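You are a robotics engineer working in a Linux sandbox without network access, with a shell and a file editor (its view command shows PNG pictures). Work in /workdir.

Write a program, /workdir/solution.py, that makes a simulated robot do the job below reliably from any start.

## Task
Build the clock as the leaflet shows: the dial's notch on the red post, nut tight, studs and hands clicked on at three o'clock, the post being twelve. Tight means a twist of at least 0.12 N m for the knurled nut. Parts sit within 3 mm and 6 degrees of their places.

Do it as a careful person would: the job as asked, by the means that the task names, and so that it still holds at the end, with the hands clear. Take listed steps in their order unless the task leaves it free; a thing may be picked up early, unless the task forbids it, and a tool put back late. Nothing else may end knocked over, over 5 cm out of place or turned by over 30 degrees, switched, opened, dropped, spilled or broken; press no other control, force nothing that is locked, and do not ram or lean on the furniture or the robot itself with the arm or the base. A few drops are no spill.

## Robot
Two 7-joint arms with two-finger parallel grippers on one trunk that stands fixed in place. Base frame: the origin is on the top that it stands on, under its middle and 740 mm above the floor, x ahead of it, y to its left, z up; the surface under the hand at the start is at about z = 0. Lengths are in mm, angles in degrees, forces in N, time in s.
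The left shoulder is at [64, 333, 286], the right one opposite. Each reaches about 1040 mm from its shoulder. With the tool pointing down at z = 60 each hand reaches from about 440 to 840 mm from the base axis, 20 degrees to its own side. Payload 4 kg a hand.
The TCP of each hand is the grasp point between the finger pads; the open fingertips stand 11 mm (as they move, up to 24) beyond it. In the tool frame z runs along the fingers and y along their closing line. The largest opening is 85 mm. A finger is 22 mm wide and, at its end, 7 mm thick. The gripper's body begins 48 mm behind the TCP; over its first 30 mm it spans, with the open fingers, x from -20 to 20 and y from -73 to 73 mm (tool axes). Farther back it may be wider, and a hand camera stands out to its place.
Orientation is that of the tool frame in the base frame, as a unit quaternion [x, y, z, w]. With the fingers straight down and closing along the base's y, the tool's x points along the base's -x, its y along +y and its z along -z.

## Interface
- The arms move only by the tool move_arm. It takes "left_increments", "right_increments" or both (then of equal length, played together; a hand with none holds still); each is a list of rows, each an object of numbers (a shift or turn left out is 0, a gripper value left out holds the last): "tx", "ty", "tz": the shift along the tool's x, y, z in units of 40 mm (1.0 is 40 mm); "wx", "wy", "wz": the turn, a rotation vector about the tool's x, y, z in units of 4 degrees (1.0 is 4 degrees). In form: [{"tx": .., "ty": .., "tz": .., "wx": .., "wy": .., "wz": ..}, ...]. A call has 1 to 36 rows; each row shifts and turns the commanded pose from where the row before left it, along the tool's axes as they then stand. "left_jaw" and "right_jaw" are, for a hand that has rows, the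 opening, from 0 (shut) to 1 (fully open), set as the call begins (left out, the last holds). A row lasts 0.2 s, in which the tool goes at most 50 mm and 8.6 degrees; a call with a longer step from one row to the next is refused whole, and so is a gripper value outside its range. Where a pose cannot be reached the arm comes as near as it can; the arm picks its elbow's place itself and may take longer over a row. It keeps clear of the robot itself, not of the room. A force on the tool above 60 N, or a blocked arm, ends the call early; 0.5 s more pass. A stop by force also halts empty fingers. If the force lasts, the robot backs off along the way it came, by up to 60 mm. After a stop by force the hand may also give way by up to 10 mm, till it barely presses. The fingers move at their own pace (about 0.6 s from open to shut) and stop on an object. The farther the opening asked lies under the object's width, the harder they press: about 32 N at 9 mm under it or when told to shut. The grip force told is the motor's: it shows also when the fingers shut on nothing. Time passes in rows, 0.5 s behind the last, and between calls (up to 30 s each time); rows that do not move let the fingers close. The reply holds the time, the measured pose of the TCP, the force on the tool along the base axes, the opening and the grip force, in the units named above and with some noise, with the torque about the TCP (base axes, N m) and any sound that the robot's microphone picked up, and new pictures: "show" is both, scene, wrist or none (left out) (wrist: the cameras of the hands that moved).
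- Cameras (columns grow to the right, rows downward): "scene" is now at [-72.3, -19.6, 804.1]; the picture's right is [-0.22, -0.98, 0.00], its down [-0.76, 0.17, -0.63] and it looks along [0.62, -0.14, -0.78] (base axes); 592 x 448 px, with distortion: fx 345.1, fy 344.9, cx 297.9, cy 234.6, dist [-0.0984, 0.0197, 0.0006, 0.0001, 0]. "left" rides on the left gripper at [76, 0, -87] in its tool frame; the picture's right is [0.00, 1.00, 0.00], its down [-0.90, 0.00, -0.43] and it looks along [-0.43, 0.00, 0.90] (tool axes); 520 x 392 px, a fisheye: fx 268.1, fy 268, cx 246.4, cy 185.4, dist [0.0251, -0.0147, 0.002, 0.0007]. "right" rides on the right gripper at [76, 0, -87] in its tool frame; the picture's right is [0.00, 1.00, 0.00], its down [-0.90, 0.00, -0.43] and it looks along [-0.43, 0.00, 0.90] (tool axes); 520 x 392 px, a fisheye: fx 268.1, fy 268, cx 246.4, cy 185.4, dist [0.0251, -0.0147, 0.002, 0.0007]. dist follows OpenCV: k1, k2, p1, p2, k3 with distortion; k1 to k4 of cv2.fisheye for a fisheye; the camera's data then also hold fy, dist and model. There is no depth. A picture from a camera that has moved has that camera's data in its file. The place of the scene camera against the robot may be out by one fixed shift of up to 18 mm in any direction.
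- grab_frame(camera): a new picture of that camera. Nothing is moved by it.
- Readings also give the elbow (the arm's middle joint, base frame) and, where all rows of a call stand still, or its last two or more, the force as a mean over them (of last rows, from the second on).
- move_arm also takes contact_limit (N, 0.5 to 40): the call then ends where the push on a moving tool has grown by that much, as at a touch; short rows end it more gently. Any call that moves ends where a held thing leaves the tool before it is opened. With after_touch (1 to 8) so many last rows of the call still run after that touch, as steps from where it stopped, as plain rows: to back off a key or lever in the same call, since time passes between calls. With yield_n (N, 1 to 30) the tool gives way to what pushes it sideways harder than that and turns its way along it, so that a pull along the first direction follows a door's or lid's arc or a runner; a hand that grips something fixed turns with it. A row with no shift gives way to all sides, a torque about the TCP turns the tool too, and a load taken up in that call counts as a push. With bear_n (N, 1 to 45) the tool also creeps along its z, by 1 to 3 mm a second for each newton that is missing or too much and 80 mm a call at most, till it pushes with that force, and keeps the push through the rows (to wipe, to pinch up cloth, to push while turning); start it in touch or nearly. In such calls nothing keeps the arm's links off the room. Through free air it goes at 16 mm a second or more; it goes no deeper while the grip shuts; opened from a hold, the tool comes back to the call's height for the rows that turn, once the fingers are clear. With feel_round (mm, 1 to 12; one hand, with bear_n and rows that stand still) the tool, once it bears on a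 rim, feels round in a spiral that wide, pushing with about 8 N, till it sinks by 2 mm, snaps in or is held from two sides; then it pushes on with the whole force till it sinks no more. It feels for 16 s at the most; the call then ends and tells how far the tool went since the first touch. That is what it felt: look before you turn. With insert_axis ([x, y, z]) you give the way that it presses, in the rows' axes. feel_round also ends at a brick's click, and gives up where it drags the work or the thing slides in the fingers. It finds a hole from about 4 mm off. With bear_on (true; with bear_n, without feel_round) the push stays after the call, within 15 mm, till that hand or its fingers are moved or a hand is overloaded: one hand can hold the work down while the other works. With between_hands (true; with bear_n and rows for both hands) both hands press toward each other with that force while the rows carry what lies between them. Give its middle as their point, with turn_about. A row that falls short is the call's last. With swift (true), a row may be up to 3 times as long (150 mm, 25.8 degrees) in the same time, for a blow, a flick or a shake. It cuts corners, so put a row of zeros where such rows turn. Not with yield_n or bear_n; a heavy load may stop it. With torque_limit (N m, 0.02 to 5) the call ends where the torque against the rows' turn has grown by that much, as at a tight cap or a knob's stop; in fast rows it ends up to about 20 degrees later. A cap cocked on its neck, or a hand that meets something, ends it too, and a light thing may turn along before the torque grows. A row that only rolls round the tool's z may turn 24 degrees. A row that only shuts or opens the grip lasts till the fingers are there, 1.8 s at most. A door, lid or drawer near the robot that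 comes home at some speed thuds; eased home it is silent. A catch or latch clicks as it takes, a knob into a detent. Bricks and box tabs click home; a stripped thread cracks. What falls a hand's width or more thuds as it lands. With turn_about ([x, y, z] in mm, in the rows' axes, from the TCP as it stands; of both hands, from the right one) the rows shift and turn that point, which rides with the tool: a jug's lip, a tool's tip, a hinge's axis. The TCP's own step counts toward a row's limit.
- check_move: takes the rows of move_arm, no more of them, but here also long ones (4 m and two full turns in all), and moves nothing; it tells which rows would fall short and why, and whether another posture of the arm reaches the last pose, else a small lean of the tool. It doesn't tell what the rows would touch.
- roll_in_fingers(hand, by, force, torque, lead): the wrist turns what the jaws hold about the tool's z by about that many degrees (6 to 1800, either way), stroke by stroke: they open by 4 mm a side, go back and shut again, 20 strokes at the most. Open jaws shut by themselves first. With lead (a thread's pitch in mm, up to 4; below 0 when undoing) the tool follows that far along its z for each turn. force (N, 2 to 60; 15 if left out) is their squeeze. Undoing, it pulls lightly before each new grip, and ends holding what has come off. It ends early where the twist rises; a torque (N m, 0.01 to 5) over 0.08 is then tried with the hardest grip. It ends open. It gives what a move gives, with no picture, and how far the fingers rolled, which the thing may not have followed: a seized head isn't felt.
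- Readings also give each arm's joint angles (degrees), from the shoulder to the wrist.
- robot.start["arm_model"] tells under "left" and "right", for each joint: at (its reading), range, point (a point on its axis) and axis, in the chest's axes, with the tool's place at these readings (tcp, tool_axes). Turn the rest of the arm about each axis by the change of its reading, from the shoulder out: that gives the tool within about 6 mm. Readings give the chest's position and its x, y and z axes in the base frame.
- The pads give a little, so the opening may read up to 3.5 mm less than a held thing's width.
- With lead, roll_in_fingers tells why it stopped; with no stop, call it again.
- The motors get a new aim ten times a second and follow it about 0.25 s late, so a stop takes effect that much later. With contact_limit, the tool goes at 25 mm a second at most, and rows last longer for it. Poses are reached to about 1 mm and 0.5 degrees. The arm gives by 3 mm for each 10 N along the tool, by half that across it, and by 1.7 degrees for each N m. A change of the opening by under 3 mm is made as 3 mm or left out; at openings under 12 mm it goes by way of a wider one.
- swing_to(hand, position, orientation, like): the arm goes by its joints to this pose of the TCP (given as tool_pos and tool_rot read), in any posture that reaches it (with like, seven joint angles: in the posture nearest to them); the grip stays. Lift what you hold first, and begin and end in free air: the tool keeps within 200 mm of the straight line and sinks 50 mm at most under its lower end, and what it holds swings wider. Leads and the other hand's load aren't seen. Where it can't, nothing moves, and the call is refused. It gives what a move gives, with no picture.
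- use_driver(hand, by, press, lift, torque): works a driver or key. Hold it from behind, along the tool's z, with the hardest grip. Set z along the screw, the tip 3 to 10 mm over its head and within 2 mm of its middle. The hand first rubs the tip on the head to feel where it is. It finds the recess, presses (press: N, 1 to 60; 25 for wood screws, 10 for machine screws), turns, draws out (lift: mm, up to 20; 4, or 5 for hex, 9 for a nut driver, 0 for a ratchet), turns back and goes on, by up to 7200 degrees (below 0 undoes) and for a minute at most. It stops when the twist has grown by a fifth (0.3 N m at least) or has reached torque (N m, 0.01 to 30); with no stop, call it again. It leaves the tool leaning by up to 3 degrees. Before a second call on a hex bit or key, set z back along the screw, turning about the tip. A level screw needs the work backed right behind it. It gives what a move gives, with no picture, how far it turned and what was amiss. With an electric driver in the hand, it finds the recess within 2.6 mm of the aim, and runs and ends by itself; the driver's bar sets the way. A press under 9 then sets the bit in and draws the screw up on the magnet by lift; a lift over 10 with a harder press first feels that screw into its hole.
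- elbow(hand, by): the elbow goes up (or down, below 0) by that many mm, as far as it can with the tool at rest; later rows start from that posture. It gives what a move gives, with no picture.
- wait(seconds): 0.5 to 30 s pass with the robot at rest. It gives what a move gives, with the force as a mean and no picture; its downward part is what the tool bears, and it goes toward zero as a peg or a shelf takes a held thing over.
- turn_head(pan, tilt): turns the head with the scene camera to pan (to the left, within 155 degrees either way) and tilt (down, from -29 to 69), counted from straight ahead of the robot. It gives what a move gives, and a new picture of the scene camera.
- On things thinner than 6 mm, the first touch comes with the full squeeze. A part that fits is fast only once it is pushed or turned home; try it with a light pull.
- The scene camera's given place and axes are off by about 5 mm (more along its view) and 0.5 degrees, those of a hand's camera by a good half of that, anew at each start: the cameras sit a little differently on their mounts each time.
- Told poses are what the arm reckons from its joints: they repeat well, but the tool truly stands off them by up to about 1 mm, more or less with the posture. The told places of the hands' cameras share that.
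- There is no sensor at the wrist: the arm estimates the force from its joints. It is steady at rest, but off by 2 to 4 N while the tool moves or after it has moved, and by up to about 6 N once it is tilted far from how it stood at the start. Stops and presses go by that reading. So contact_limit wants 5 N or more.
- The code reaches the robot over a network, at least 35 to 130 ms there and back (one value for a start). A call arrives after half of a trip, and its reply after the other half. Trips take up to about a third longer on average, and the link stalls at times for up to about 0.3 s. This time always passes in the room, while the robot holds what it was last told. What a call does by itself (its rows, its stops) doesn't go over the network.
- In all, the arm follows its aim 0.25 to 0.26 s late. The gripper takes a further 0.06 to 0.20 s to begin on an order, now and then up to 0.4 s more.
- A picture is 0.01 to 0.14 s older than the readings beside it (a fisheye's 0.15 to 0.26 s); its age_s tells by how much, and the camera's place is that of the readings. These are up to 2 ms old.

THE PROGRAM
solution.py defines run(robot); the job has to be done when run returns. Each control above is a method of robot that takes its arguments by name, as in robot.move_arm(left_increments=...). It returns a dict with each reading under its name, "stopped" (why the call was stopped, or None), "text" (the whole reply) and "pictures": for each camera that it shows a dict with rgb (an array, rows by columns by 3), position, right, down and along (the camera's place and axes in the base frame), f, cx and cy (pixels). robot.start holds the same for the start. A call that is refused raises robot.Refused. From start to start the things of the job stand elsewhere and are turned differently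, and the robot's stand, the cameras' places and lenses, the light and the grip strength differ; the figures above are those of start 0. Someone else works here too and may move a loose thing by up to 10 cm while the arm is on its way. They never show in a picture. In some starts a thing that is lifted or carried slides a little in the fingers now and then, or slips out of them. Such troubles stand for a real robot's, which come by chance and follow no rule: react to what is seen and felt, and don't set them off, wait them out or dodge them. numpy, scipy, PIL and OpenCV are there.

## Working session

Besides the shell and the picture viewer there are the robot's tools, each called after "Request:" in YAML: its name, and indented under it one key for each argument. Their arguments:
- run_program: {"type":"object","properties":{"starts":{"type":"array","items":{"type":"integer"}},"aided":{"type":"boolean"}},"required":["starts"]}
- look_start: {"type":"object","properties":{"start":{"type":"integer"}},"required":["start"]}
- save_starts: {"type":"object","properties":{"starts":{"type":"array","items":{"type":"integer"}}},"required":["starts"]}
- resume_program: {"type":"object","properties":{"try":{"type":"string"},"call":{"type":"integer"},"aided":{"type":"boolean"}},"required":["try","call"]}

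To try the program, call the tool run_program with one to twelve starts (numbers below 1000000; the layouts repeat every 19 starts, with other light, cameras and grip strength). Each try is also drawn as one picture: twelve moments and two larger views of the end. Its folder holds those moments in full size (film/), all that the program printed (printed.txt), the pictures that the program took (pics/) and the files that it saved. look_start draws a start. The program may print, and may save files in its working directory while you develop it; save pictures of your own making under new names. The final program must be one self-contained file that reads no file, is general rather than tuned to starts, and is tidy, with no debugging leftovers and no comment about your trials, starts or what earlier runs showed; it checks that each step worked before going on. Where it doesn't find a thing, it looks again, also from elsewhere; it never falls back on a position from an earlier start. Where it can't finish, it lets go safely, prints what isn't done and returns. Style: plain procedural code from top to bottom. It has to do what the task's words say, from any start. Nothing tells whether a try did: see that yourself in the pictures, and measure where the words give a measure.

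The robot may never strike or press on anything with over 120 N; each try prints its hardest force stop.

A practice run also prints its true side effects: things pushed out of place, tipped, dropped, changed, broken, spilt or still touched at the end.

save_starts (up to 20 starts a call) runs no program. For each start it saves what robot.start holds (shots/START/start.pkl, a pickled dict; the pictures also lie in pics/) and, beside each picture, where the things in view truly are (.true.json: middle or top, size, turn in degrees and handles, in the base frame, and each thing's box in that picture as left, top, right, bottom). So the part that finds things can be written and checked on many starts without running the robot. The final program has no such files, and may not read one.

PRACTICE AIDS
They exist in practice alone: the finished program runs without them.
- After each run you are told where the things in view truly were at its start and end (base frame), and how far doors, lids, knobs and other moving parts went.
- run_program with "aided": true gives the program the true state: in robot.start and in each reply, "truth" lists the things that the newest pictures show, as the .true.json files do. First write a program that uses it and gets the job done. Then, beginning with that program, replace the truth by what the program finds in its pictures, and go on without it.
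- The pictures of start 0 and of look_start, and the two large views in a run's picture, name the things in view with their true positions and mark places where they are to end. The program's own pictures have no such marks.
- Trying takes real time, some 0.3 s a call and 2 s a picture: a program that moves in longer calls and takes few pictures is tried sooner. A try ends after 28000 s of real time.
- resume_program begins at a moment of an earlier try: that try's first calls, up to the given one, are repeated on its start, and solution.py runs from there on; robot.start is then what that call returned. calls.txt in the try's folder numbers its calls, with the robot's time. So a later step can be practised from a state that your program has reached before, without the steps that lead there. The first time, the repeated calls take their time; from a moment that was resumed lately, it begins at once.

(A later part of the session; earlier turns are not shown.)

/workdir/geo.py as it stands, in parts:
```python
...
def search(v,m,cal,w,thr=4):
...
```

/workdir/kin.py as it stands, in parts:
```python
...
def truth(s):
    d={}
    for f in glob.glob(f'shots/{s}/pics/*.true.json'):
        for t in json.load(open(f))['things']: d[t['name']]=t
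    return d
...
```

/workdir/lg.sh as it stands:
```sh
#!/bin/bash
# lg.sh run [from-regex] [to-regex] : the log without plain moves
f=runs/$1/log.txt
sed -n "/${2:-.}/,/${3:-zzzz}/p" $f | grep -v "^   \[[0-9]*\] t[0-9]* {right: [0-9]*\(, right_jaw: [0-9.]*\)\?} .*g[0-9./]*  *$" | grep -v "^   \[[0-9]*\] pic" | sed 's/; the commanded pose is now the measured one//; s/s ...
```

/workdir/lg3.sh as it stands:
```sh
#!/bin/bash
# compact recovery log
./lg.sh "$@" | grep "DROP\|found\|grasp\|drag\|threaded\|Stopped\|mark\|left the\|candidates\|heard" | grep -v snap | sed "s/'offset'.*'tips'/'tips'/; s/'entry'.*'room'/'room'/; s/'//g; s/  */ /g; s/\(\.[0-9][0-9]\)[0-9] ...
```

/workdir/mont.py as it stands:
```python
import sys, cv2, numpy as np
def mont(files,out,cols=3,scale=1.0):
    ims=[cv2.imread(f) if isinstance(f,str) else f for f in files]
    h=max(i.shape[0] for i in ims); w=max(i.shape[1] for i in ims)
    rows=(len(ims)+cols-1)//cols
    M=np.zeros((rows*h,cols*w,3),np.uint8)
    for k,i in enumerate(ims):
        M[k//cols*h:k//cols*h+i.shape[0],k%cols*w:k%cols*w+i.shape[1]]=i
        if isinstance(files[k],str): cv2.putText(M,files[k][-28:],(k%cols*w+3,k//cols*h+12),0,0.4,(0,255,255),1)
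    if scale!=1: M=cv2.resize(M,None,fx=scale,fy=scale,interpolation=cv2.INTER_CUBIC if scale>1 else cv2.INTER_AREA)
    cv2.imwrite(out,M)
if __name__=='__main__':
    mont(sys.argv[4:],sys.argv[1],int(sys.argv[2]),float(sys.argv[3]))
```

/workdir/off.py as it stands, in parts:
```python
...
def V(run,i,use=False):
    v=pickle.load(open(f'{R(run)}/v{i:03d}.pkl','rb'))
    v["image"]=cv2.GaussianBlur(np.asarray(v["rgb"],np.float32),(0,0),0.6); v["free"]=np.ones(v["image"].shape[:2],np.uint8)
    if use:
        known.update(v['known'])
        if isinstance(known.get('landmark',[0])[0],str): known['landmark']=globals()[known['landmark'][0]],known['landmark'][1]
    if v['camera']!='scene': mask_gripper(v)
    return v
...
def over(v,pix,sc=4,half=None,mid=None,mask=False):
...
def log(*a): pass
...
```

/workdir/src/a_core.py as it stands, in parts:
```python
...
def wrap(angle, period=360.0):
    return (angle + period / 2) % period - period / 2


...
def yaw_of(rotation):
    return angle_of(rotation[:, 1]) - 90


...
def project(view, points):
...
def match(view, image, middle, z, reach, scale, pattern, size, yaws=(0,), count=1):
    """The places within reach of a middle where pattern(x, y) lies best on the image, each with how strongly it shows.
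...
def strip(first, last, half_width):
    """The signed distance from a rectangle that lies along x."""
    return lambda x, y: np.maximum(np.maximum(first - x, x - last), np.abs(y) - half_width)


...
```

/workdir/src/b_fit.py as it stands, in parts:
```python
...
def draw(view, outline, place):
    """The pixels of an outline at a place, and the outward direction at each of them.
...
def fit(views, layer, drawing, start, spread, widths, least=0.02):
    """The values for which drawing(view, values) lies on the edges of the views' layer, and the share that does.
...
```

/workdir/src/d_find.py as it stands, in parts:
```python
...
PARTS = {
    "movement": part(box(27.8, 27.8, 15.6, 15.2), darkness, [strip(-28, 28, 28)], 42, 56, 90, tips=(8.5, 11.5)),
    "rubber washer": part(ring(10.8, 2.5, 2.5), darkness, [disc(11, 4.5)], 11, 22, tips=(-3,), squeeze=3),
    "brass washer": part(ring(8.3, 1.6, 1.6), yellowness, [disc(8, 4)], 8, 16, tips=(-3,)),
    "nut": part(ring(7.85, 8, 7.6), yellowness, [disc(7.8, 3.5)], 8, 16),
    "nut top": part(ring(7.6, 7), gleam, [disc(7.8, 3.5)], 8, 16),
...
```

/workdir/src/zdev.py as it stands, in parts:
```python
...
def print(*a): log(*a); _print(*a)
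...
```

```bash
cd /workdir; for s in 109 113 114; do echo == $s; W=170 ./lg3.sh 048_start$s "mark studs" | grep -v candidates; done
```

```text
== 109
== mark studs call 365
 found hour hand [ 523.33 -325.08 17.19 134.99 0. -1.07] 0.87
 grasp ({lean: 0, yaw: 0.0, tips: -1.5, room: 48.0, opening: 22}, np.float64(-225.00
DROP hour hand high (array([166., 44., 8.]), [553.0, -330.0, 8.0], 4)
 found hour hand [ 563.71 -339.91 5.02 134.87 0. 2.29] 0.94
 grasp ({lean: 0, yaw: 0.0, tips: 1.2, room: 9.2, opening: 22}, np.float64(-225.12
DROP hour hand low (array([167., 49., 8.]), [549.0, -333.0, 8.0], 5)
 found hour hand [ 558.84 -343.49 5.32 131.9 0. 2.97] 0.92
 grasp ({lean: 0, yaw: 0.0, tips: 1.2, room: 7.2, opening: 22}, np.float64(-228.10
== mark hour_hand call 435
 found minute hand [ 484.45 -363.92 16.17 135.06 0. -0.67] 0.86
 grasp ({lean: 0, yaw: 0.0, tips: -1.5, room: 50.0, opening: 22}, np.float64(-224.94
 [450] t793 {right: 6, right_jaw: 0.26} p[583.7, -377.8, 124.1] e[ 0. 0.3 -0.9] F[0.4, -1.8, -0.9] g21.6/0.0 {heard: thud}
DROP minute hand mid (array([166., 78., 8.]), [529.0, -354.0, 8.0], 3)
 found minute hand [ 549.55 -367.28 3.87 146.58 0. 1.64] 0.96
 grasp ({lean: 0, yaw: 0.0, tips: 1.2, room: 14.7, opening: 22}, np.float64(-213.41
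DROP minute hand high (array([161., 75., 8.]), [535.0, -355.0, 8.0], 3)
 found minute hand [ 555.2 -368.56 5.25 146.93 0. 2.37] 0.97
 grasp ({lean: 0, yaw: 0.0, tips: 1.2, room: 19.8, opening: 22}, np.float64(-213.07
== mark minute_hand call 503
== 113
== mark studs call 351
 found hour hand [ 487. -289.4 16.24 134.75 0. -1.57] 0.76
 grasp ({lean: 0, yaw: 0.0, tips: -1.5, room: 47.7, opening: 22}, np.float64(-225.24
DROP hour hand high (array([152., 25., 8.]), [540.0, -291.0, 8.0], 4)
 found hour hand [ 549.62 -300.56 4.84 134.44 0. 2.31] 0.94
 grasp ({lean: 0, yaw: 0.0, tips: 1.2, room: 22.2, opening: 22}, np.float64(-225.56
 [382] t675 {right: 3, right_jaw: 0.26} p[549.5, -298.2, 107.4] e[ 0.1 0.2 -0.1] F[-0.9, 0.8, 0.6] g22.0/0.1 {heard: thud}
DROP hour hand low (array([149., 16., 8.]), [548.0, -286.0, 8.0], 5)
 found hour hand [ 558.08 -295.34 4.63 137.57 0. 2.85] 0.96
 grasp ({lean: 0, yaw: 0.0, tips: 1.2, room: 26.5, opening: 22}, np.float64(-222.42
== mark hour_hand call 420
 found minute hand [ 448.29 -328.43 17.06 135.02 0. -1.01] 0.77
 grasp ({lean: 0, yaw: 0.0, tips: -1.5, room: 50.0, opening: 22}, np.float64(-224.98
 [435] t757 {right: 6, right_jaw: 0.26} p[605.3, -328.1, 125.3] e[ 0.6 -0.4 0.3] F[-0.5, -0.5, 0.5] g22.0/0.2 {heard: thud}
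DROP minute hand mid (array([135., 40., 8.]), [541.0, -313.0, 8.0], 3)
 found minute hand [ 557.07 -329.37 4.45 134.88 0. 1.78] 0.96
 grasp ({lean: 0, yaw: 0.0, tips: 1.2, room: 18.6, opening: 22}, np.float64(-225.12
 [451] t781 {right: 3, right_jaw: 0.26} p[557.1, -328.0, 117.2] e[ 0. 0.2 -0.2] F[-1.3, 0.2, -1.9] g21.5/0.1 {heard: thud}
DROP minute hand high (array([135., 40., 8.]), [541.0, -313.0, 8.0], 3)
 found minute hand [ 556.84 -329.35 5.21 133.61 0. 2.25] 0.96
 grasp ({lean: 0, yaw: 0.0, tips: 1.2, room: 19.4, opening: 22}, np.float64(-226.38
== mark minute_hand call 487
== 114
== mark studs call 358
 found hour hand [ 426.24 -215.06 16.33 133.87 0. -1.8 ] 0.88
 grasp ({lean: 0, yaw: 0.0, tips: -1.5, room: 47.8, opening: 22}, np.float64(-226.12
DROP hour hand high (array([177., 41., 9.]), [450.0, -210.0, 9.0], 180)
 found hour hand [ 458.96 -220.79 2.45 129.86 0. 0.07] 0.91
 grasp ({lean: -12, yaw: 180.0, tips: 1.2, room: 0.2, opening: 22}, np.float64(-50.13
 drag [43.47 11.65 0. ] 16.25 105.30
 found hour hand [ 471.96 -216.47 3.02 126.6 0. -0.42] 0.94
 grasp ({lean: 0, yaw: 180.0, tips: 1.2, room: 3.0, opening: 22}, np.float64(-53.39
 [401] t737 {right: 3, right_jaw: 0.26} p[472.0, -216.2, 122.0] e[ 0.6 -0.7 -0.4] F[0.3, 1.0, 0.1] g22.0/0.0 {heard: thud}
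DROP hour hand low (array([169., 28., 9.]), [465.0, -207.0, 9.0], 180)
 found hour hand [ 472.79 -218.72 1.88 127.64 0. -0.31] 0.91
 grasp ({lean: 0, yaw: 180.0, tips: 1.2, room: 4.0, opening: 22}, np.float64(-52.35
 found hour hand [ 535.47 -149.36 1.66 273.52 0. 0.98] 0.91
 grasp ({lean: 28, yaw: 0.0, tips: 1.2, room: 30.8, opening: 22}, np.float64(-86.48
 [438] t798 {right: 31} p[548.4, -109.4, 139.0] e[-29.1 -8.6 62.6] F[0.0, 0.4, 0.3] g3.5/0.0 STOP12: the held thing left the tool {heard: thud}
 found hour hand [ 549. -112.11 1.59 204.1 0. -2.2 ] 0.94
 grasp ({lean: 28, yaw: 0.0, tips: 1.2, room: 22.1, opening: 22}, np.float64(-155.90
 found hour hand [530.77 -53.14 4.68 291.07 0. 5.98] 0.84
 grasp ({lean: 0, yaw: 180.0, tips: 1.2, room: 6.2, opening: 22}, np.float64(-248.92
== mark hour_hand call 493
 found minute hand [ 387.07 -253.21 16.87 133.97 0. -0.91] 0.92
 grasp ({lean: 0, yaw: 0.0, tips: -1.5, room: 50.0, opening: 22}, np.float64(-226.02
DROP minute hand mid (array([151., 94., 8.]), [430.0, -266.0, 8.0], 3)
 found minute hand [ 441.43 -287.86 4.64 119.59 0. 2.15] 0.98
 grasp ({lean: 0, yaw: 180.0, tips: 1.2, room: 16.1, opening: 22}, np.float64(-60.41
DROP minute hand high (array([151., 94., 8.]), [430.0, -266.0, 8.0], 3)
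 found minute hand [ 440.88 -287.59 4.81 118.53 0. 2. ] 0.97
 grasp ({lean: 0, yaw: 180.0, tips: 1.2, room: 16.5, opening: 22}, np.float64(-61.47
== mark minute_hand call 578
```

```bash
cd /workdir; for s in 111 112; do echo == $s; W=150 ./lg3.sh 048_start$s "mark studs" | grep -v candidates | head -32; done
```

```text
== 111
== mark studs call 331
 found hour hand [ 487.37 -360.46 17.55 134.93 0. -1.49] 0.91
 grasp ({lean: 0, yaw: 0.0, tips: -1.5, room: 47.1, opening: 22}, np.f
DROP hour hand high (array([178., 42., 9.]), [509.0, -356.0, 9.0], 180)
 found hour hand [ 519.11 -367.05 3.97 133.47 0. 0.07] 0.88
 grasp ({lean: -12, yaw: 180.0, tips: 1.2, room: 0.5, opening: 22}, 
 drag [43.47 11.65 0. ] 16.25 85.38
 found hour hand [ 560.31 -356.75 1.6 124.91 0. -0.21] 0.94
 grasp ({lean: 0, yaw: 0.0, tips: 1.2, room: 28.5, opening: 22}, np.fl
 found hour hand [ 601.38 -293.92 2.56 256.8 0. -1.11] 0.94
 grasp ({lean: 28, yaw: 0.0, tips: 1.2, room: 31.1, opening: 22}, np
 found hour hand [ 645.15 -308.07 3.65 80.02 0. -0.24] 0.95
 grasp ({lean: 0, yaw: 0.0, tips: 1.2, room: 29.6, opening: 22}, np.flo
DROP hour hand low (array([123., -99., 9.]), [648.0, -295.0, 9.0], 180)
 found hour hand [ 645.51 -309.66 3.68 81.05 0. 0.33] 0.95
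 grasp ({lean: 0, yaw: 180.0, tips: 1.2, room: 28.4, opening: 22}, np
 found hour hand [ 647.66 -468.6 68.42 146.41 0. 1.16] 0.87
 grasp ({lean: 0, yaw: 0.0, tips: 1.2, room: 3.6, opening: 22}, np.flo
 found hour hand [ 601.43 -295.2 3.04 259.33 0. 0.2 ] 0.95
 grasp ({lean: 0, yaw: 0.0, tips: 1.2, room: 35.3, opening: 22}, np.f
 [558] t991 {right: 3, right_jaw: 0.11} p[649.0, -469.1, 101.0] e[0.4 0.7 1.5] F[-2.0, -1.1, 0.8] g10.1/0.1 STOP3: the held thing left the tool 
 [603] t1048 {right: 3, right_jaw: 0.11} p[648.7, -469.0, 100.4] e[0.5 0.2 1.3] F[-0.4, 0.1, 2.3] g11.2/0.6 STOP3: the held thing left the tool 
 found hour hand [ 647.27 -468.53 67.51 148.94 0. 0.85] 0.84
 grasp ({lean: -12, yaw: 0.0, tips: 1.2, room: 0.5, opening: 22}, np
 drag [-67.61 18.12 0. ] 4.02 166.72
 found hour hand [ 648.29 -468.55 69.05 144.27 0. 6.72] 0.85
 grasp ({lean: 0, yaw: 0.0, tips: 1.2, room: 3.5, opening: 22}, np.flo
 found hour hand [ 601.82 -295.66 3.01 264.65 0. -0.89] 0.95
 grasp ({lean: 0, yaw: 0.0, tips: 1.2, room: 38.9, opening: 22}, np.f
 [685] t1174 {right: 3, right_jaw: 0.11} p[648.6, -469.2, 100.7] e[ 0.1 -0.4 1.9] F[-0.7, 0.3, 0.6] g10.1/0.6 STOP3: the held thing left the tool 
 [694] t1185 {right: 3, right_jaw: 0.11} p[649.7, -469.4, 101.1] e[ 0.6 -0.3 2.5] F[-0.8, -0.5, -0.1] g8.8/0.2 STOP3: the held thing left the tool 
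 [712] t1208 {right: 6} p[648.4, -468.6, 116.1] e[ -0.9 0.5 -10.3] F[-1.1, -1.5, -1.1] g13.7/0.0 STOP5: the held thing left the tool 
== 112
== mark studs call 342
 found hour hand [ 468.18 -258.65 16.46 135.12 0. -1.66] 0.83
 grasp ({lean: 0, yaw: 0.0, tips: -1.5, room: 47.6, opening: 22}, np.f
DROP hour hand high (array([180., 45., 9.]), [486.0, -254.0, 9.0], 180)
 found hour hand [ 493.26 -266.67 2.99 117.93 0. -0.62] 0.92
 grasp ({lean: -30, yaw: 180.0, tips: 1.2, room: -2.9, opening: 16.5}
 drag [45. 0. 0.] 16.25 263.31
 found hour hand [ 529.39 -267.37 3.21 115.32 0. 0.46] 0.91
 grasp ({lean: 0, yaw: 180.0, tips: 1.2, room: 15.5, opening: 22}, np.
 [385] t737 {right: 3, right_jaw: 0.26} p[528.4, -266.1, 116.5] e[ 0.1 -0.5 -0.2] F[0.4, -1.7, -0.3] g22.0/0.2 {heard: thud}
DROP hour hand low (array([154., 20., 9.]), [523.0, -255.0, 9.0], 180)
 found hour hand [ 529.11 -267.86 3.28 114.25 0. 0.25] 0.88
 grasp ({lean: 0, yaw: 180.0, tips: 1.2, room: 15.5, opening: 22}, np.
 found hour hand [ 608.06 -386.93 68.46 130.73 0. 1.69] 0.76
 grasp ({lean: 0, yaw: 0.0, tips: 1.2, room: 3.7, opening: 22}, np.flo
 found hour hand [ 590. -202.84 3.48 265.89 0. -1.43] 0.93
 grasp ({lean: 0, yaw: 0.0, tips: 1.2, room: 48.0, opening: 22}, np.f
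 found hour hand [ 608.5 -387.91 67.82 133.34 0. 6.81] 0.78
 grasp ({lean: -6, yaw: 180.0, tips: 1.2, room: 0.4, opening: 22}, np
 drag [-60.62 35. 0. ] 1.28 158.97
 found hour hand [ 608.2 -387.97 67.96 133.64 0. 7.27] 0.75
 grasp ({lean: -6, yaw: 180.0, tips: 1.2, room: 0.4, opening: 22}, np
 found hour hand [ 589.65 -201.88 0.46 266.98 0. 0.9 ] 0.82
 grasp ({lean: 28, yaw: 0.0, tips: 1.2, room: 40.9, opening: 22}, np
 found hour hand [ 630.62 -207.94 1.74 91. 0. -0.3 ] 0.95
 grasp ({lean: 0, yaw: 0.0, tips: 1.2, room: 49.9, opening: 22}, np.fl
 found hour hand [ 590.39 -202.19 3.03 267. 0. -0.73] 0.96
 grasp ({lean: 0, yaw: 0.0, tips: 1.2, room: 48.3, opening: 22}, np.f
 found hour hand [ 607.8 -387.32 67.64 131.28 0. 1.33] 0.8
 grasp ({lean: -6, yaw: 180.0, tips: 1.2, room: 0.1, opening: 22}, n
 drag [-60.62 35. 0. ] 2.74 159.02
 found hour hand [ 608.23 -387.83 67.68 130.45 0. 6.29] 0.68
```

```bash
cd /workdir; cat > hs.py <<'E'
import re,glob,sys
for R in sorted(glob.glob('runs/04[4-9]_*')+glob.glob('runs/05*')):
    try: T={int(l.split(':')[0][4:]):l for l in open(R+'/truth.txt')}
    except Exception: continue
    n=0
    for l in open(R+'/log.txt'):
        m=re.search(r'\] pic (\d+)',l)
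        if m: n=int(m.group(1))
        m=re.match(r'  found (\w+ hand) \[(.*)\] ([\d.]+)',l)
        if m:
            p=[float(x) for x in m.group(2).split()]
            t=re.search(m.group(1)+r' \[(.*?)\] y(\S+) t(\d+)',T.get(n,''))
            if t and not 14<p[2]<20: print(R[5:],n,m.group(1)[:4],'z %.1f pitch %.1f yaw %.0f share %.2f'%(p[2],p[5],p[3],float(m.group(3))),'| true z',t.group(1).split()[-1],'y',t.group(2),'tilt',t.group(3))
E
python hs.py | cut -c1-110; cat off.py
```

```text
044_start91 84 hour z 1.3 pitch 0.6 yaw 5 share 0.90 | true z 9.0 y 5.0 tilt 180
044_start91 87 hour z 2.8 pitch 1.3 yaw 5 share 0.89 | true z 9.0 y 5.0 tilt 180
044_start91 90 hour z 2.5 pitch 0.0 yaw 5 share 0.97 | true z 9.0 y 5.0 tilt 180
044_start91 93 hour z 2.5 pitch -1.1 yaw 5 share 0.91 | true z 9.0 y 5.0 tilt 180
044_start91 96 hour z 2.5 pitch 0.3 yaw 5 share 0.93 | true z 9.0 y 5.0 tilt 180
045_start86 87 hour z 81.5 pitch 21.7 yaw 43 share 0.25 | true z 74.0 y 137.0 tilt 0
045_start86 89 hour z 56.8 pitch 2.4 yaw 4 share 0.33 | true z 74.0 y 137.0 tilt 0
045_start86 91 minu z 7.2 pitch -11.7 yaw 251 share 0.83 | true z 16.0 y 166.0 tilt 25
045_start86 94 minu z 7.7 pitch -15.5 yaw 251 share 0.81 | true z 16.0 y 166.0 tilt 25
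045_start86 97 minu z 6.7 pitch -9.8 yaw 251 share 0.81 | true z 16.0 y 166.0 tilt 25
045_start86 100 minu z 6.3 pitch -12.2 yaw 251 share 0.65 | true z 16.0 y 166.0 tilt 25
045_start86 103 minu z 8.2 pitch -15.4 yaw 251 share 0.79 | true z 16.0 y 166.0 tilt 25
047_start108 98 minu z 5.0 pitch 0.5 yaw 228 share 0.99 | true z 8.0 y 138.0 tilt 3
047_start99 90 minu z 57.0 pitch -4.1 yaw 3 share 0.33 | true z 21.0 y 45.0 tilt 0
047_start99 92 hour z 56.0 pitch -6.7 yaw 3 share 0.41 | true z 74.0 y 135.0 tilt 0
047_start99 94 hour z 69.4 pitch 0.6 yaw 314 share 0.44 | true z 74.0 y 135.0 tilt 0
048_start109 80 hour z 5.0 pitch 2.3 yaw 135 share 0.94 | true z 8.0 y 135.0 tilt 4
048_start109 85 hour z 5.3 pitch 3.0 yaw 132 share 0.92 | true z 8.0 y 132.0 tilt 5
048_start109 98 minu z 3.9 pitch 1.6 yaw 147 share 0.96 | true z 8.0 y 57.0 tilt 3
048_start109 103 minu z 5.2 pitch 2.4 yaw 147 share 0.97 | true z 8.0 y 57.0 tilt 3
048_start111 79 hour z 4.0 pitch 0.1 yaw 133 share 0.89 | true z 9.0 y 134.0 tilt 180
048_start111 82 hour z 1.6 pitch -0.2 yaw 125 share 0.94 | true z 9.0 y 125.0 tilt 180
048_start111 86 hour z 2.6 pitch -1.1 yaw 257 share 0.94 | true z 9.0 y -104.0 tilt 180
048_start111 90 hour z 3.6 pitch -0.2 yaw 80 share 0.96 | true z 9.0 y 80.0 tilt 180
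048_start111 95 hour z 3.7 pitch 0.3 yaw 81 share 0.96 | true z 9.0 y 81.0 tilt 180
048_start111 107 hour z 68.4 pitch 1.2 yaw 146 share 0.88 | true z 74.0 y 147.0 tilt 178
048_start111 111 hour z 3.0 pitch 0.2 yaw 259 share 0.96 | true z 9.0 y -101.0 tilt 180
048_start111 124 hour z 67.5 pitch 0.8 yaw 149 share 0.84 | true z 74.0 y 149.0 tilt 178
048_start111 127 hour z 69.0 pitch 6.7 yaw 144 share 0.86 | true z 73.0 y 145.0 tilt 173
048_start111 131 hour z 3.0 pitch -0.9 yaw 265 share 0.96 | true z 9.0 y -96.0 tilt 180
048_start111 143 hour z 68.3 pitch 6.7 yaw 137 share 0.86 | true z 73.0 y 138.0 tilt 172
048_start111 146 hour z 69.1 pitch 7.5 yaw 139 share 0.80 | true z 73.0 y 139.0 tilt 172
048_start111 150 hour z 2.6 pitch -1.0 yaw 260 share 0.96 | true z 9.0 y -101.0 tilt 180
048_start111 154 hour z 3.8 pitch 0.5 yaw 75 share 0.97 | true z 9.0 y 75.0 tilt 180
048_start111 165 hour z 68.7 pitch 7.4 yaw 137 share 0.88 | true z 73.0 y 137.0 tilt 172
048_start112 79 hour z 3.0 pitch -0.6 yaw 118 share 0.92 | true z 9.0 y 118.0 tilt 180
048_start112 82 hour z 3.2 pitch 0.5 yaw 115 share 0.91 | true z 9.0 y 115.0 tilt 180
048_start112 87 hour z 3.3 pitch 0.2 yaw 114 share 0.89 | true z 9.0 y 114.0 tilt 180
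048_start112 97 hour z 68.5 pitch 1.7 yaw 131 share 0.77 | true z 74.0 y 131.0 tilt 178
048_start112 101 hour z 3.5 pitch -1.4 yaw 266 share 0.93 | true z 9.0 y -95.0 tilt 180
048_start112 111 hour z 67.8 pitch 6.8 yaw 133 share 0.79 | true z 73.0 y 134.0 tilt 172
048_start112 114 hour z 68.0 pitch 7.3 yaw 134 share 0.76 | true z 73.0 y 134.0 tilt 172
048_start112 118 hour z 0.5 pitch 0.9 yaw 267 share 0.82 | true z 9.0 y -93.0 tilt 180
048_start112 122 hour z 1.7 pitch -0.3 yaw 91 share 0.96 | true z 9.0 y 91.0 tilt 180
048_start112 126 hour z 3.0 pitch -0.7 yaw 267 share 0.97 | true z 9.0 y -93.0 tilt 180
048_start112 134 hour z 67.6 pitch 1.3 yaw 131 share 0.80 | true z 74.0 y 132.0 tilt 178
048_start112 137 hour z 67.7 pitch 6.3 yaw 130 share 0.69 | true z 73.0 y 131.0 tilt 172
048_start112 141 hour z 3.1 pitch 0.8 yaw 265 share 0.93 | true z 9.0 y -95.0 tilt 180
048_start112 154 hour z 68.3 pitch 6.9 yaw 133 share 0.83 | true z 73.0 y 133.0 tilt 172
048_start112 157 hour z 67.9 pitch 7.0 yaw 134 share 0.78 | true z 73.0 y 134.0 tilt 172
048_start113 86 hour z 4.8 pitch 2.3 yaw 134 share 0.94 | true z 8.0 y 135.0 tilt 4
048_start113 91 hour z 4.6 pitch 2.9 yaw 138 share 0.97 | true z 8.0 y 138.0 tilt 5
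048_start113 104 minu z 4.5 pitch 1.8 yaw 135 share 0.96 | true z 8.0 y 45.0 tilt 3
048_start113 109 minu z 5.2 pitch 2.2 yaw 134 share 0.96 | true z 8.0 y 44.0 tilt 3
048_start114 87 hour z 2.5 pitch 0.1 yaw 130 share 0.91 | true z 9.0 y 130.0 tilt 180
048_start114 90 hour z 3.0 pitch -0.4 yaw 127 share 0.94 | true z 9.0 y 127.0 tilt 180
048_start114 95 hour z 1.9 pitch -0.3 yaw 128 share 0.91 | true z 9.0 y 128.0 tilt 180
048_start114 99 hour z 1.7 pitch 1.0 yaw 274 share 0.91 | true z 9.0 y -86.0 tilt 180
048_start114 104 hour z 1.6 pitch -2.2 yaw 204 share 0.94 | true z 9.0 y -155.0 tilt 180
048_start114 108 hour z 4.7 pitch 6.0 yaw 291 share 0.84 | true z 8.0 y -68.0 tilt 4
048_start114 121 minu z 4.6 pitch 2.1 yaw 120 share 0.98 | true z 8.0 y 30.0 tilt 3
048_start114 126 minu z 4.8 pitch 2.0 yaw 119 share 0.97 | true z 8.0 y 29.0 tilt 3
"""offline helpers: load the program's source and saved views"""
import pickle,glob,sys,cv2,numpy as np,time
np.set_printoptions(linewidth=200,suppress=True,precision=2)
for _f in sorted(glob.glob('/workdir/src/[a-y]_*.py')): exec(compile(open(_f).read(),_f,'exec'))
from mont import mont
known['mount']={c:np.zeros(6) for c in ('left','right','scene')}
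def R(run): return run if '/' in run else glob.glob(f'/workdir/runs/{run}')[0]
def V(run,i,use=False):
    v=pickle.load(open(f'{R(run)}/v{i:03d}.pkl','rb'))
    v["image"]=cv2.GaussianBlur(np.asarray(v["rgb"],np.float32),(0,0),0.6); v["free"]=np.ones(v["image"].shape[:2],np.uint8)
    if use:
        known.update(v['known'])
        if isinstance(known.get('landmark',[0])[0],str): known['landmark']=globals()[known['landmark'][0]],known['landmark'][1]
    if v['camera']!='scene': mask_gripper(v)
    return v
def TR(run):
    T={}
    for t in pickle.load(open(R(run)+'/truth.pkl','rb')).values(): T.setdefault(t['name'],[]).append(t)
    return T
def over(v,pix,sc=4,half=None,mid=None,mask=False):
    pix=np.concatenate(pix) if isinstance(pix,list) else pix
    im=v['rgb'][:,:,::-1].copy()
    if mask: im[v['free']==0]=im[v['free']==0]//2+np.array([40,0,0],np.uint8)
    mid=(pix.min(0)+pix.max(0))/2 if mid is None else np.array(mid,float)
    half=int((pix.max(0)-pix.min(0)).max()/2+8) if half is None else half
    o=np.round(mid).astype(int)-half
    im=cv2.warpAffine(im,np.array([[sc,0,-o[0]*sc],[0,sc,-o[1]*sc]],float),(int(2*half*sc),int(2*half*sc)),flags=cv2.INTER_CUBIC)
    for u in (pix-o)*sc: cv2.circle(im,(int(round(u[0])),int(round(u[1]))),1,(0,255,0),-1)
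    return im
RUNS=['006_start1','006_start12']+['007_start%d'%s for s in (4,7,13,14,15,18)]
def log(*a): pass
known['fitted']=[]
def true_offset(p): return np.zeros(3)
import json
from PIL import Image
def P(run,n,gap=85):
    """a view from a clean run's pics folder"""
    d=json.load(open(f'{R(run)}/pics/{n:03d}_right.json')); d['rgb']=np.array(Image.open(f'{R(run)}/pics/{n:03d}_right.png').convert('RGB'))
    d['position']=np.array(d['position'])
    ax=Rotation.from_matrix(np.array([d['right'],d['down'],d['along']],float).T).as_matrix()
    cam=Rotation.from_matrix(np.array([[0,1,0],[-0.9,0,-0.43],[-0.43,0,0.9]]).T).as_matrix()
    rot=ax@cam.T
    v=dict(d,camera='right',axes=ax,tool=(d['position']-rot@CAMERA,rot),gap=gap)
    v["image"]=cv2.GaussianBlur(np.asarray(v["rgb"],np.float32),(0,0),0.6); v["free"]=np.ones(v["image"].shape[:2],np.uint8); mask_gripper(v)
    return v
```

```bash
cd /workdir; sed -n '/pic 86 /,/pic 90 /p' runs/048_start111/log.txt | cut -c1-200; grep -o "pic [0-9]*:\|hour hand [^;]*" runs/048_start111/truth.txt | paste -s | sed 's/pic /\npic /g' | sed -n '86,92p'
python - <<'E'
from off import *
ims=[]
for r,n in (('048_start111',85),('048_start111',86),('048_start111',87),('048_start111',88),('048_start109',79),('048_start109',80)):
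    v=V(r,n,True)
    c={'048_start111':[601,-300,8],'048_start109':[560,-336,8]}[r]
    if n==88: ims.append(cv2.resize(v['rgb'][:,:,::-1],(480,480))); continue
    ims.append(over(v,project(v,np.array([c],float)),sc=3,half=80))
cv2.imwrite('v/a.png',np.vstack([np.hstack(ims[:3]),np.hstack(ims[3:])]))
E
```

```text
   [385] pic 86 right ['close_views', 'find']
  found hour hand [ 601.38 -293.92    2.56  256.8     0.     -1.11] 0.9444444444444444
  grasp ({'lean': 28, 'yaw': 0.0, 'offset': [10.1, 0.0, 26.2], 'tips': 1.2, 'entry': [-0.0, -0.0, 0.0], 'squeeze': 9, 'room': 31.1, 'opening': 22}, np.float64(-103.19909751315596))
   [386] t734 {right: 12, right_jaw: 0.26} p[602.5, -290.9, 65.8] e[ 0.3 -0.3 -0. ] F[-1.1, 0.7, -1.1] g21.6/0.0  
   [387] pic 87 right ['pick_up', 'take']
  last look [ 0.38 -0.67  0.   -0.58  0.    0.  ] 0.8666666666666667
   [388] t735 {right: 1} p[602.4, -291.0, 48.4] e[ 0.1 -0.1  0.6] F[-0.4, -0.5, -1.5] g21.6/0.1  
   [389] t736 {right: 3, cl: 6} p[601.9, -290.5, 40.8] e[-0.4  0.4  0.4] F[-0.8, -0.2, -1.3] g21.6/0.0  
   [390] t738 {right: 3, cl: 6} p[602.5, -290.9, 33.7] e[-0.   0.2  0.3] F[-1.0, 0.5, -1.5] g21.6/0.0  
   [391] t739 {right: 3, right_jaw: 0.04} p[602.5, -290.9, 33.7] e[-0.   0.2  0.3] F[-0.9, 0.5, -1.3] g12.1/28.8  
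   [392] t741 {right: 5} p[602.1, -291.1, 67.9] e[-0.4  0.   0.5] F[-1.1, -0.7, -2.4] g12.1/28.7  
   [393] t743 {right: 10} p[544.7, -275.1, 170.2] e[0.1 0.2 0.2] F[-0.5, 1.1, -0.5] g12.1/28.8  
   [394] pic 88 right ['lay_down', 'turn_over']
  free spot 7.489512075260464 [ 130. -110.   13.] -55.46254761302427
   [395] t750 {right: 35} p[656.5, -243.2, 125.3] e[-1.4 -0.7 48.7] F[0.6, -1.9, -1.8] g12.1/29.0  
   [396] t750 {right: 3} p[655.2, -244.7, 122.1] e[-2.7 -2.2 68. ] F[0.6, -1.7, -1.2] g12.1/28.6  
   [397] t752 {right: 4, cl: 5} p[656.1, -242.2, 116.3] e[-3.8 -1.3 71.2] F[1.0, -1.9, -1.5] g12.1/29.0  
   [398] t754 {right: 3, cl: 5} p[655.3, -239.4, 110.0] e[-4.6  1.7 71.9] F[0.2, -2.3, -2.2] g12.1/28.8  
   [399] t756 {right: 3, right_jaw: 0.19} p[656.2, -240.2, 109.7] e[-3.7  0.9 71.6] F[0.1, -2.3, -2.4] g16.0/0.0  
   [400] t757 {right: 3, right_jaw: 0.26} p[656.2, -240.2, 109.7] e[-3.7  0.9 71.6] F[0.1, -2.3, -2.4] g22.0/0.1  
   [401] t759 {right: 6} p[654.3, -252.1, 138.4] e[ -5.6 -11.   70.3] F[0.8, -1.4, -2.2] g21.6/0.0  
   [402] t766 {right: 28, right_jaw: 1.0} p[573.4, -278.2, 176.9] e[ -8.6 -28.6  56.9] F[-1.6, -0.3, -0.2] g85.1/0.1  
   [403] pic 89 right ['close_views', 'find']
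   [404] t768 {right: 5} p[650.8, -282.1, 119.9] e[ 0.1  0.1 -0.1] F[-1.0, -0.2, -0.4] g85.1/0.1  
   [405] pic 90 right ['close_views', 'find']
pic 85:	hour hand [599.0, -307.0, 9.0] y-104.0 t180	
pic 86:	hour hand [599.0, -307.0, 9.0] y-104.0 t180	
pic 87:	hour hand [599.0, -307.0, 9.0] y-104.0 t180	
pic 88:	hour hand [542.0, -277.0, 140.0] y-135.0 t152	
pic 89:	hour hand [648.0, -294.0, 9.0] y80.0 t180	
pic 90:	hour hand [648.0, -294.0, 9.0] y80.0 t180	
pic 91:	hour hand [648.0, -294.0, 9.0] y80.0 t180	
```

View /workdir/v/a.png

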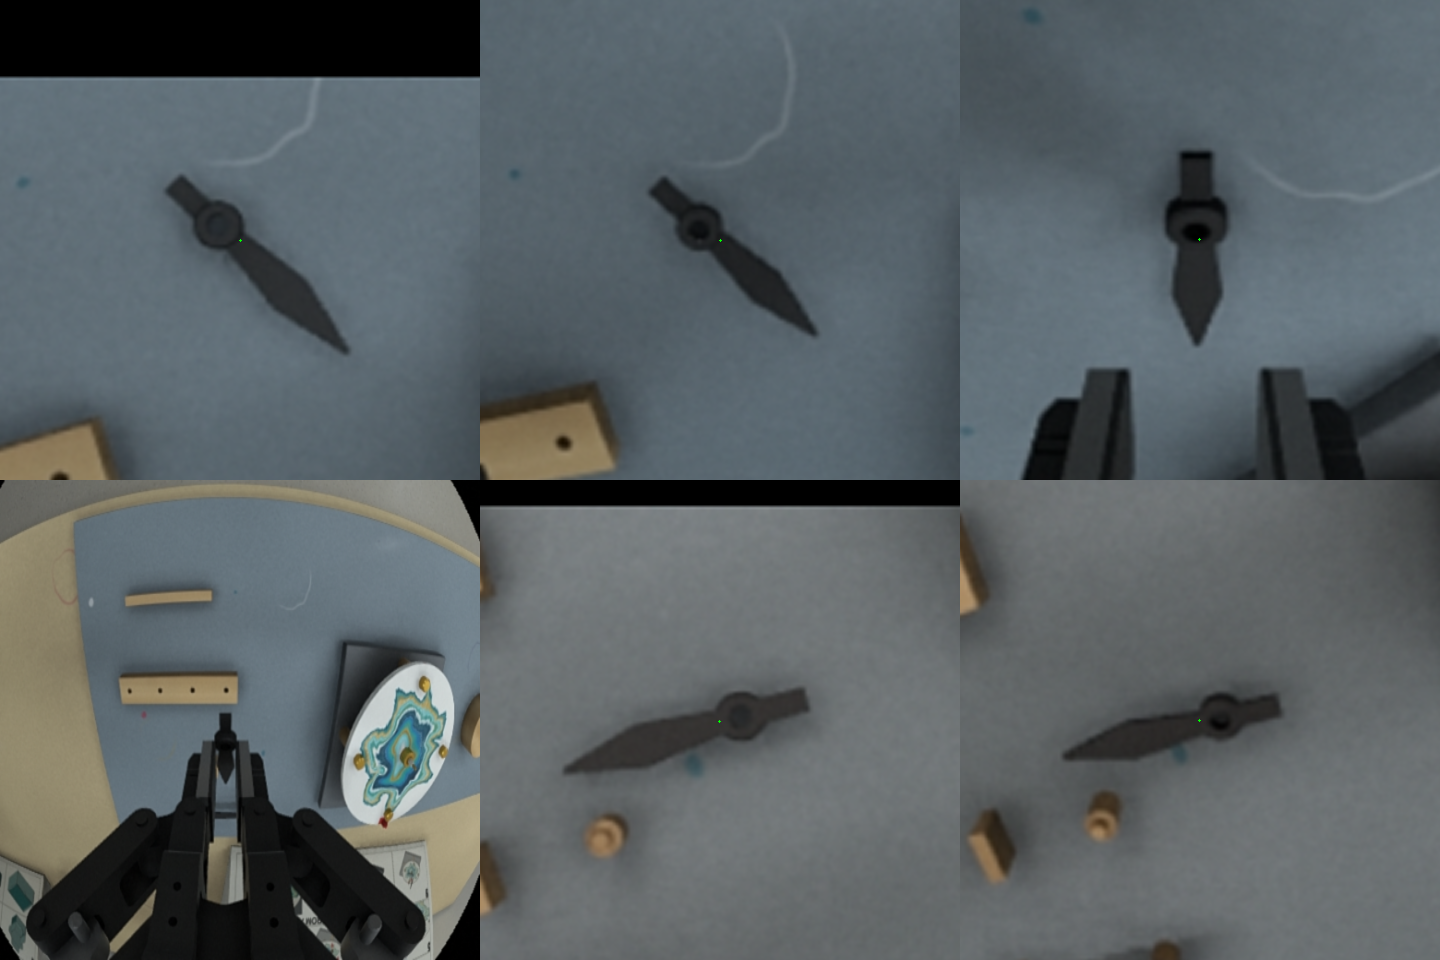

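```bash
cd /workdir; grep -A22 "^\[39[5]\]" runs/048_start111/texts.txt | cut -c1-260 | grep -v "^left\|^head\|^chest"; sed -n '/pic 104 /,/pic 108 /p' runs/048_start114/log.txt | cut -c1-200 | grep -A8 "free spot"; grep -B1 -A6 "free spot" runs/048_start114/log.txt | cut -c1-200 | sed -n 9,17p
```

```text
[395] t: 749.7
right_tool_pos: [656.5, -243.2, 125.3]
right_tool_rot: [-0.553, 0.661, -0.327, -0.387]
right_ft_force: [0.6, -1.9, -1.8]
right_ft_torque: [-0.13, -0.28, -0.2]
right_finger_gap: 12.1
right_grip_force: 29.0
right_joint angles: [32.4, 87.7, 55.2, 9.3, -0.6, 118.1, -111.6]
right_elbow: [420.0, -112.0, 298.0]
right hand out of reach, approached as far as the arm can: row 29 (row 29: joint 6 at its end (1 is at the shoulder); short by 1.0 mm and 6.0 degrees)
right joints allow a turn about the tool's z of: [60.0, -290.0]
[396] t: 750.5
  free spot -2.635182734178187 [ 190. -110.   13.] -378.5303499530302
   [454] t826 {right: 31} p[533.4, -59.5, 76.8] e[1.2 0.2 0.3] F[0.1, 1.9, -0.4] g12.0/30.3  
   [455] t827 {right: 1} p[531.8, -59.6, 54.4] e[-0.4  0.1  0.4] F[0.7, 1.7, 0.6] g12.0/30.6  
   [456] t828 {right: 3, cl: 5} p[533.0, -59.7, 49.6] e[0.5 0.1 2.8] F[0.0, 0.9, 2.5] g12.0/29.3 stopped in row 3 (right hand): the force on the tool changed by as much as was asked; the commanded pos
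   [457] t830 {right: 3, right_jaw: 0.19} p[533.1, -59.6, 49.8] e[0.1 0.1 0.2] F[0.0, 0.7, 2.6] g15.5/0.0  
   [458] t831 {right: 3, right_jaw: 0.26} p[533.1, -59.5, 50.0] e[0.1 0.2 0.4] F[-0.3, 0.2, 3.4] g21.5/0.1  
   [459] t833 {right: 5} p[532.8, -59.5, 80.0] e[-0.2  0.2  0.4] F[-0.3, 0.9, 0.3] g21.5/0.0  
   [460] t838 {right: 24, right_jaw: 1.0} p[472.9, -89.3, 85.4] e[-0.8  0.6  0.4] F[-0.7, 0.6, 0.7] g85.2/0.1  
   [461] pic 107 right ['close_views', 'find']
--
   [437] pic 101 right ['lay_down', 'turn_over']
  free spot -2.734279544576708 [ 130. -110.   13.] -384.3137969868485
   [438] t798 {right: 31} p[548.4, -109.4, 139.0] e[-29.1  -8.6  62.6] F[0.0, 0.4, 0.3] g3.5/0.0 stopped in row 12 (right hand): the held thing left the tool; the commanded pose is now the measured on
   [439] t802 {right: 14, right_jaw: 1.0} p[549.0, -109.4, 189.9] e[ 0.6 -0.  -0.1] F[0.6, 1.7, -0.4] g85.2/0.1  
   [440] pic 102 right ['look_out', 'guesses']
  candidates hour hand [(0.19, [179.0, -101.0, 10.0]), (0.07, [188.0, -77.0, 10.0]), (0.06, [215.0, -31.0, 10.0]), (0.05, [272.0, -32.0, 10.0]), (0.05, [241.0, -31.0, 10.0]), (0.05, [312.0, -32.0, 10.
   [441] t805 {right: 6, right_jaw: 1.0} p[494.9, -163.0, 119.8] e[-1.   0.1 -0.2] F[-0.7, 0.0, 0.7] g85.2/0.0  
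   [442] pic 103 right ['close_views', 'find']
```

```bash
cd /workdir; cat > hs2.py <<'E'
from off import *
import re
def outl(kind,drop,wall):
    o=PARTS[kind]['outline'].copy(); o[:10,4]=wall; o[10:,2]-=drop; return o
rows=[]
for Rn in sorted(glob.glob('runs/04[4-9]_*')):
    try: T={int(l.split(':')[0][4:]):l for l in open(Rn+'/truth.txt')}
    except Exception: continue
    n=0
    for l in open(Rn+'/log.txt'):
        m=re.search(r'\] pic (\d+)',l)
        if m: n=int(m.group(1))
        m=re.match(r'  found (\w+ hand) \[(.*)\] ([\d.]+)',l)
        if m and float(m.group(3))>0.6:
            p=np.array([float(x) for x in m.group(2).split()]); kind=m.group(1)
            t=re.search(kind+r' \[(.*?)\] y(\S+) t(\d+)',T.get(n,''))
            if not t: continue
            try: views=[V(Rn,n-1,True),V(Rn,n,True)]
            except Exception: continue
            vals,share=fit(views,darkness,lambda v,x:draw(v,outl(kind,x[6],5.5),x[:6]),np.r_[p,1.75],[3,3,3,6,0,9,5],(3,2,2))
            sl=wrap(yaw_of(views[1]['tool'][1])-p[3],180)
            rows.append((('rest' if 14<p[2]<20 else 'shaft' if p[2]>50 else 'board')+(' up' if int(t.group(3))>90 else ' ok'),kind[:4],vals[2],vals[5],vals[6],share,sl))
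import collections
for g in sorted({r[:2] for r in rows}):
    a=np.array([r[2:] for r in rows if r[:2]==g]); print(g,len(a),'z,pitch,drop,share mean',a.mean(0)[:4],'sd',a.std(0)[:4],'drop range',a[:,2].min().round(1),a[:,2].max().round(1))
E
python hs2.py
```

```text
('board ok', 'hour') 5 z,pitch,drop,share mean [ 5.19  3.75 -0.04  0.9 ] sd [0.31 1.18 0.24 0.03] drop range -0.4 0.2
('board ok', 'minu') 12 z,pitch,drop,share mean [ 5.36 -4.14 -0.71  0.88] sd [1.3  7.63 1.03 0.1 ] drop range -2.8 0.5
('board up', 'hour') 27 z,pitch,drop,share mean [ 4.77 -0.83  2.6   0.92] sd [0.99 0.73 0.37 0.03] drop range 1.2 3.1
('rest ok', 'hour') 28 z,pitch,drop,share mean [16.95 -1.21 -0.06  0.87] sd [0.59 0.37 0.26 0.04] drop range -0.9 0.4
('rest ok', 'minu') 28 z,pitch,drop,share mean [16.98 -0.55  0.01  0.91] sd [0.6  0.21 0.18 0.04] drop range -0.3 0.3
('shaft up', 'hour') 13 z,pitch,drop,share mean [70.6   4.85  2.66  0.82] sd [0.95 2.66 0.84 0.05] drop range 0.0 3.4
```

```bash
cd /workdir; for r in runs/044_* runs/047_* runs/048_*; do python - "$r" <<'E'
import sys,re
r=sys.argv[1]; mark='start'; out=[]; L=open(r+'/log.txt').read().splitlines()
for i,l in enumerate(L):
    if l.startswith('== mark'): mark=l.split()[2]
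    if 'left the tool' in l: out.append('after %s: %s'%(mark,re.sub(r' e\[.*F\[.*?\]','',l.strip())[:100]+(' THUD' if 'thud' in l+L[i+1] else '')))
if out and '048_start11' not in r: print(r); print('\n'.join('   '+o for o in out[:4]))
E
done
```

```text
runs/044_start87
   after movement: [55] t86 {right: 3, right_jaw: 0.22} p[580.7, -154.3, 37.4] g19.5/1.5 stopped in row 3 (right hand):
   after nut: [296] t582 {right: 33} p[670.9, -207.0, 62.5] g2.3/0.0 stopped in row 33 (right hand): the held thin
runs/044_start91
   after studs: [350] t625 {right: 10} p[452.4, -254.7, 124.5] g2.8/0.1 stopped in row 10 (right hand): the held thi
runs/047_start100
   after nut: [277] t593 {right: 24} p[541.3, -297.2, 70.9] g2.0/0.1 stopped in row 23 (right hand): the held thin
runs/047_start101
   after brass_washer: [219] t306 {right: 10} p[508.7, -343.4, 124.9] g6.7/0.1 stopped in row 9 (right hand): the held thin
   after nut: [425] t782 {right: 24} p[466.5, -187.3, 71.0] g1.7/0.1 stopped in row 13 (right hand): the held thin
runs/047_start104
   after nut: [355] t701 {right: 12} p[593.5, -290.1, 65.4] g3.5/0.0 stopped in row 12 (right hand): the held thin
runs/047_start108
   after hour_hand: [442] t781 {right: 16} p[448.9, -305.8, 75.0] g2.3/0.0 stopped in row 16 (right hand): the held thin
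runs/047_start97
   after nut: [385] t733 {right: 12} p[492.3, -144.9, 71.7] g3.5/0.0 stopped in row 9 (right hand): the held thing
runs/047_start99
   after studs: [411] t760 {right: 5} p[648.6, -467.9, 109.8] g13.9/0.0 stopped in row 3 (right hand): the held thin
```

```bash
cd /workdir; cat ed.py; grep -n '"lost at"\|hints, seat = \|hints = \[\]\|hints, seat, way = \|HAND_BIAS\|== "movement"\|!= "movement"' src/*.py | cut -c1-170
```

```text
"""ed(file, old, new): exact, unique replacement"""
def ed(f,a,b,n=1):
    f='/workdir/src/'+f; s=open(f).read()
    assert s.count(a)==n,(f,s.count(a),a[:60])
    open(f,'w').write(s.replace(a,b))
def edfun(f,name,new):
    import re
    f='/workdir/src/'+f; s=open(f).read()
    m=re.search(r'^def %s\(.*?(?=^\n\n\S|^\n\n\n|\Z)'%name,s,re.S|re.M); assert m,name
    open(f,'w').write(s[:m.start()]+new.strip('\n')+'\n'+s[m.end():])
src/a_core.py:91:        known["lost at"] = pose()[0]
src/d_find.py:53:HAND_BIAS = np.array([0, 0, 1.4, 0, 0, 1.4])    # a hand's hub looks lower than it is, and its tip higher
src/d_find.py:69:    widths = (7, 4, 3, 2, 2) if name == "movement" else (4, 3, 2, 2)
src/d_find.py:85:    place, _ = spot(name, views[0], guess, guess[2], 30 if name == "movement" else 9 + size / 8, 0.3 + size / 100)[0]
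src/d_find.py:89:    if name == "movement":
src/d_find.py:140:    place = place + HAND_BIAS
src/d_find.py:203:    if "lost at" in known:
src/d_find.py:204:        lost = known.pop("lost at")
src/e_grasp.py:63:            for spare in (13, 10) if kind == "movement" else (10, 7, 4.5):
src/e_grasp.py:133:    known["lost at"] = place[:3] + stroke / 2
src/e_grasp.py:155:    if kind != "movement":
src/g_steps.py:27:    hints, seat = [], [0, 0, SEAT["movement"]]
src/g_steps.py:90:    hints = []
src/g_steps.py:111:    hints = []
src/g_steps.py:191:    hints, seat = [], HOLE_RADIUS * heading(way) + SEAT["stud"] * UP
src/g_steps.py:257:    hints, seat, way = [], [0, 0, SEAT[name]], -90 if name == "hour hand" else 0
```

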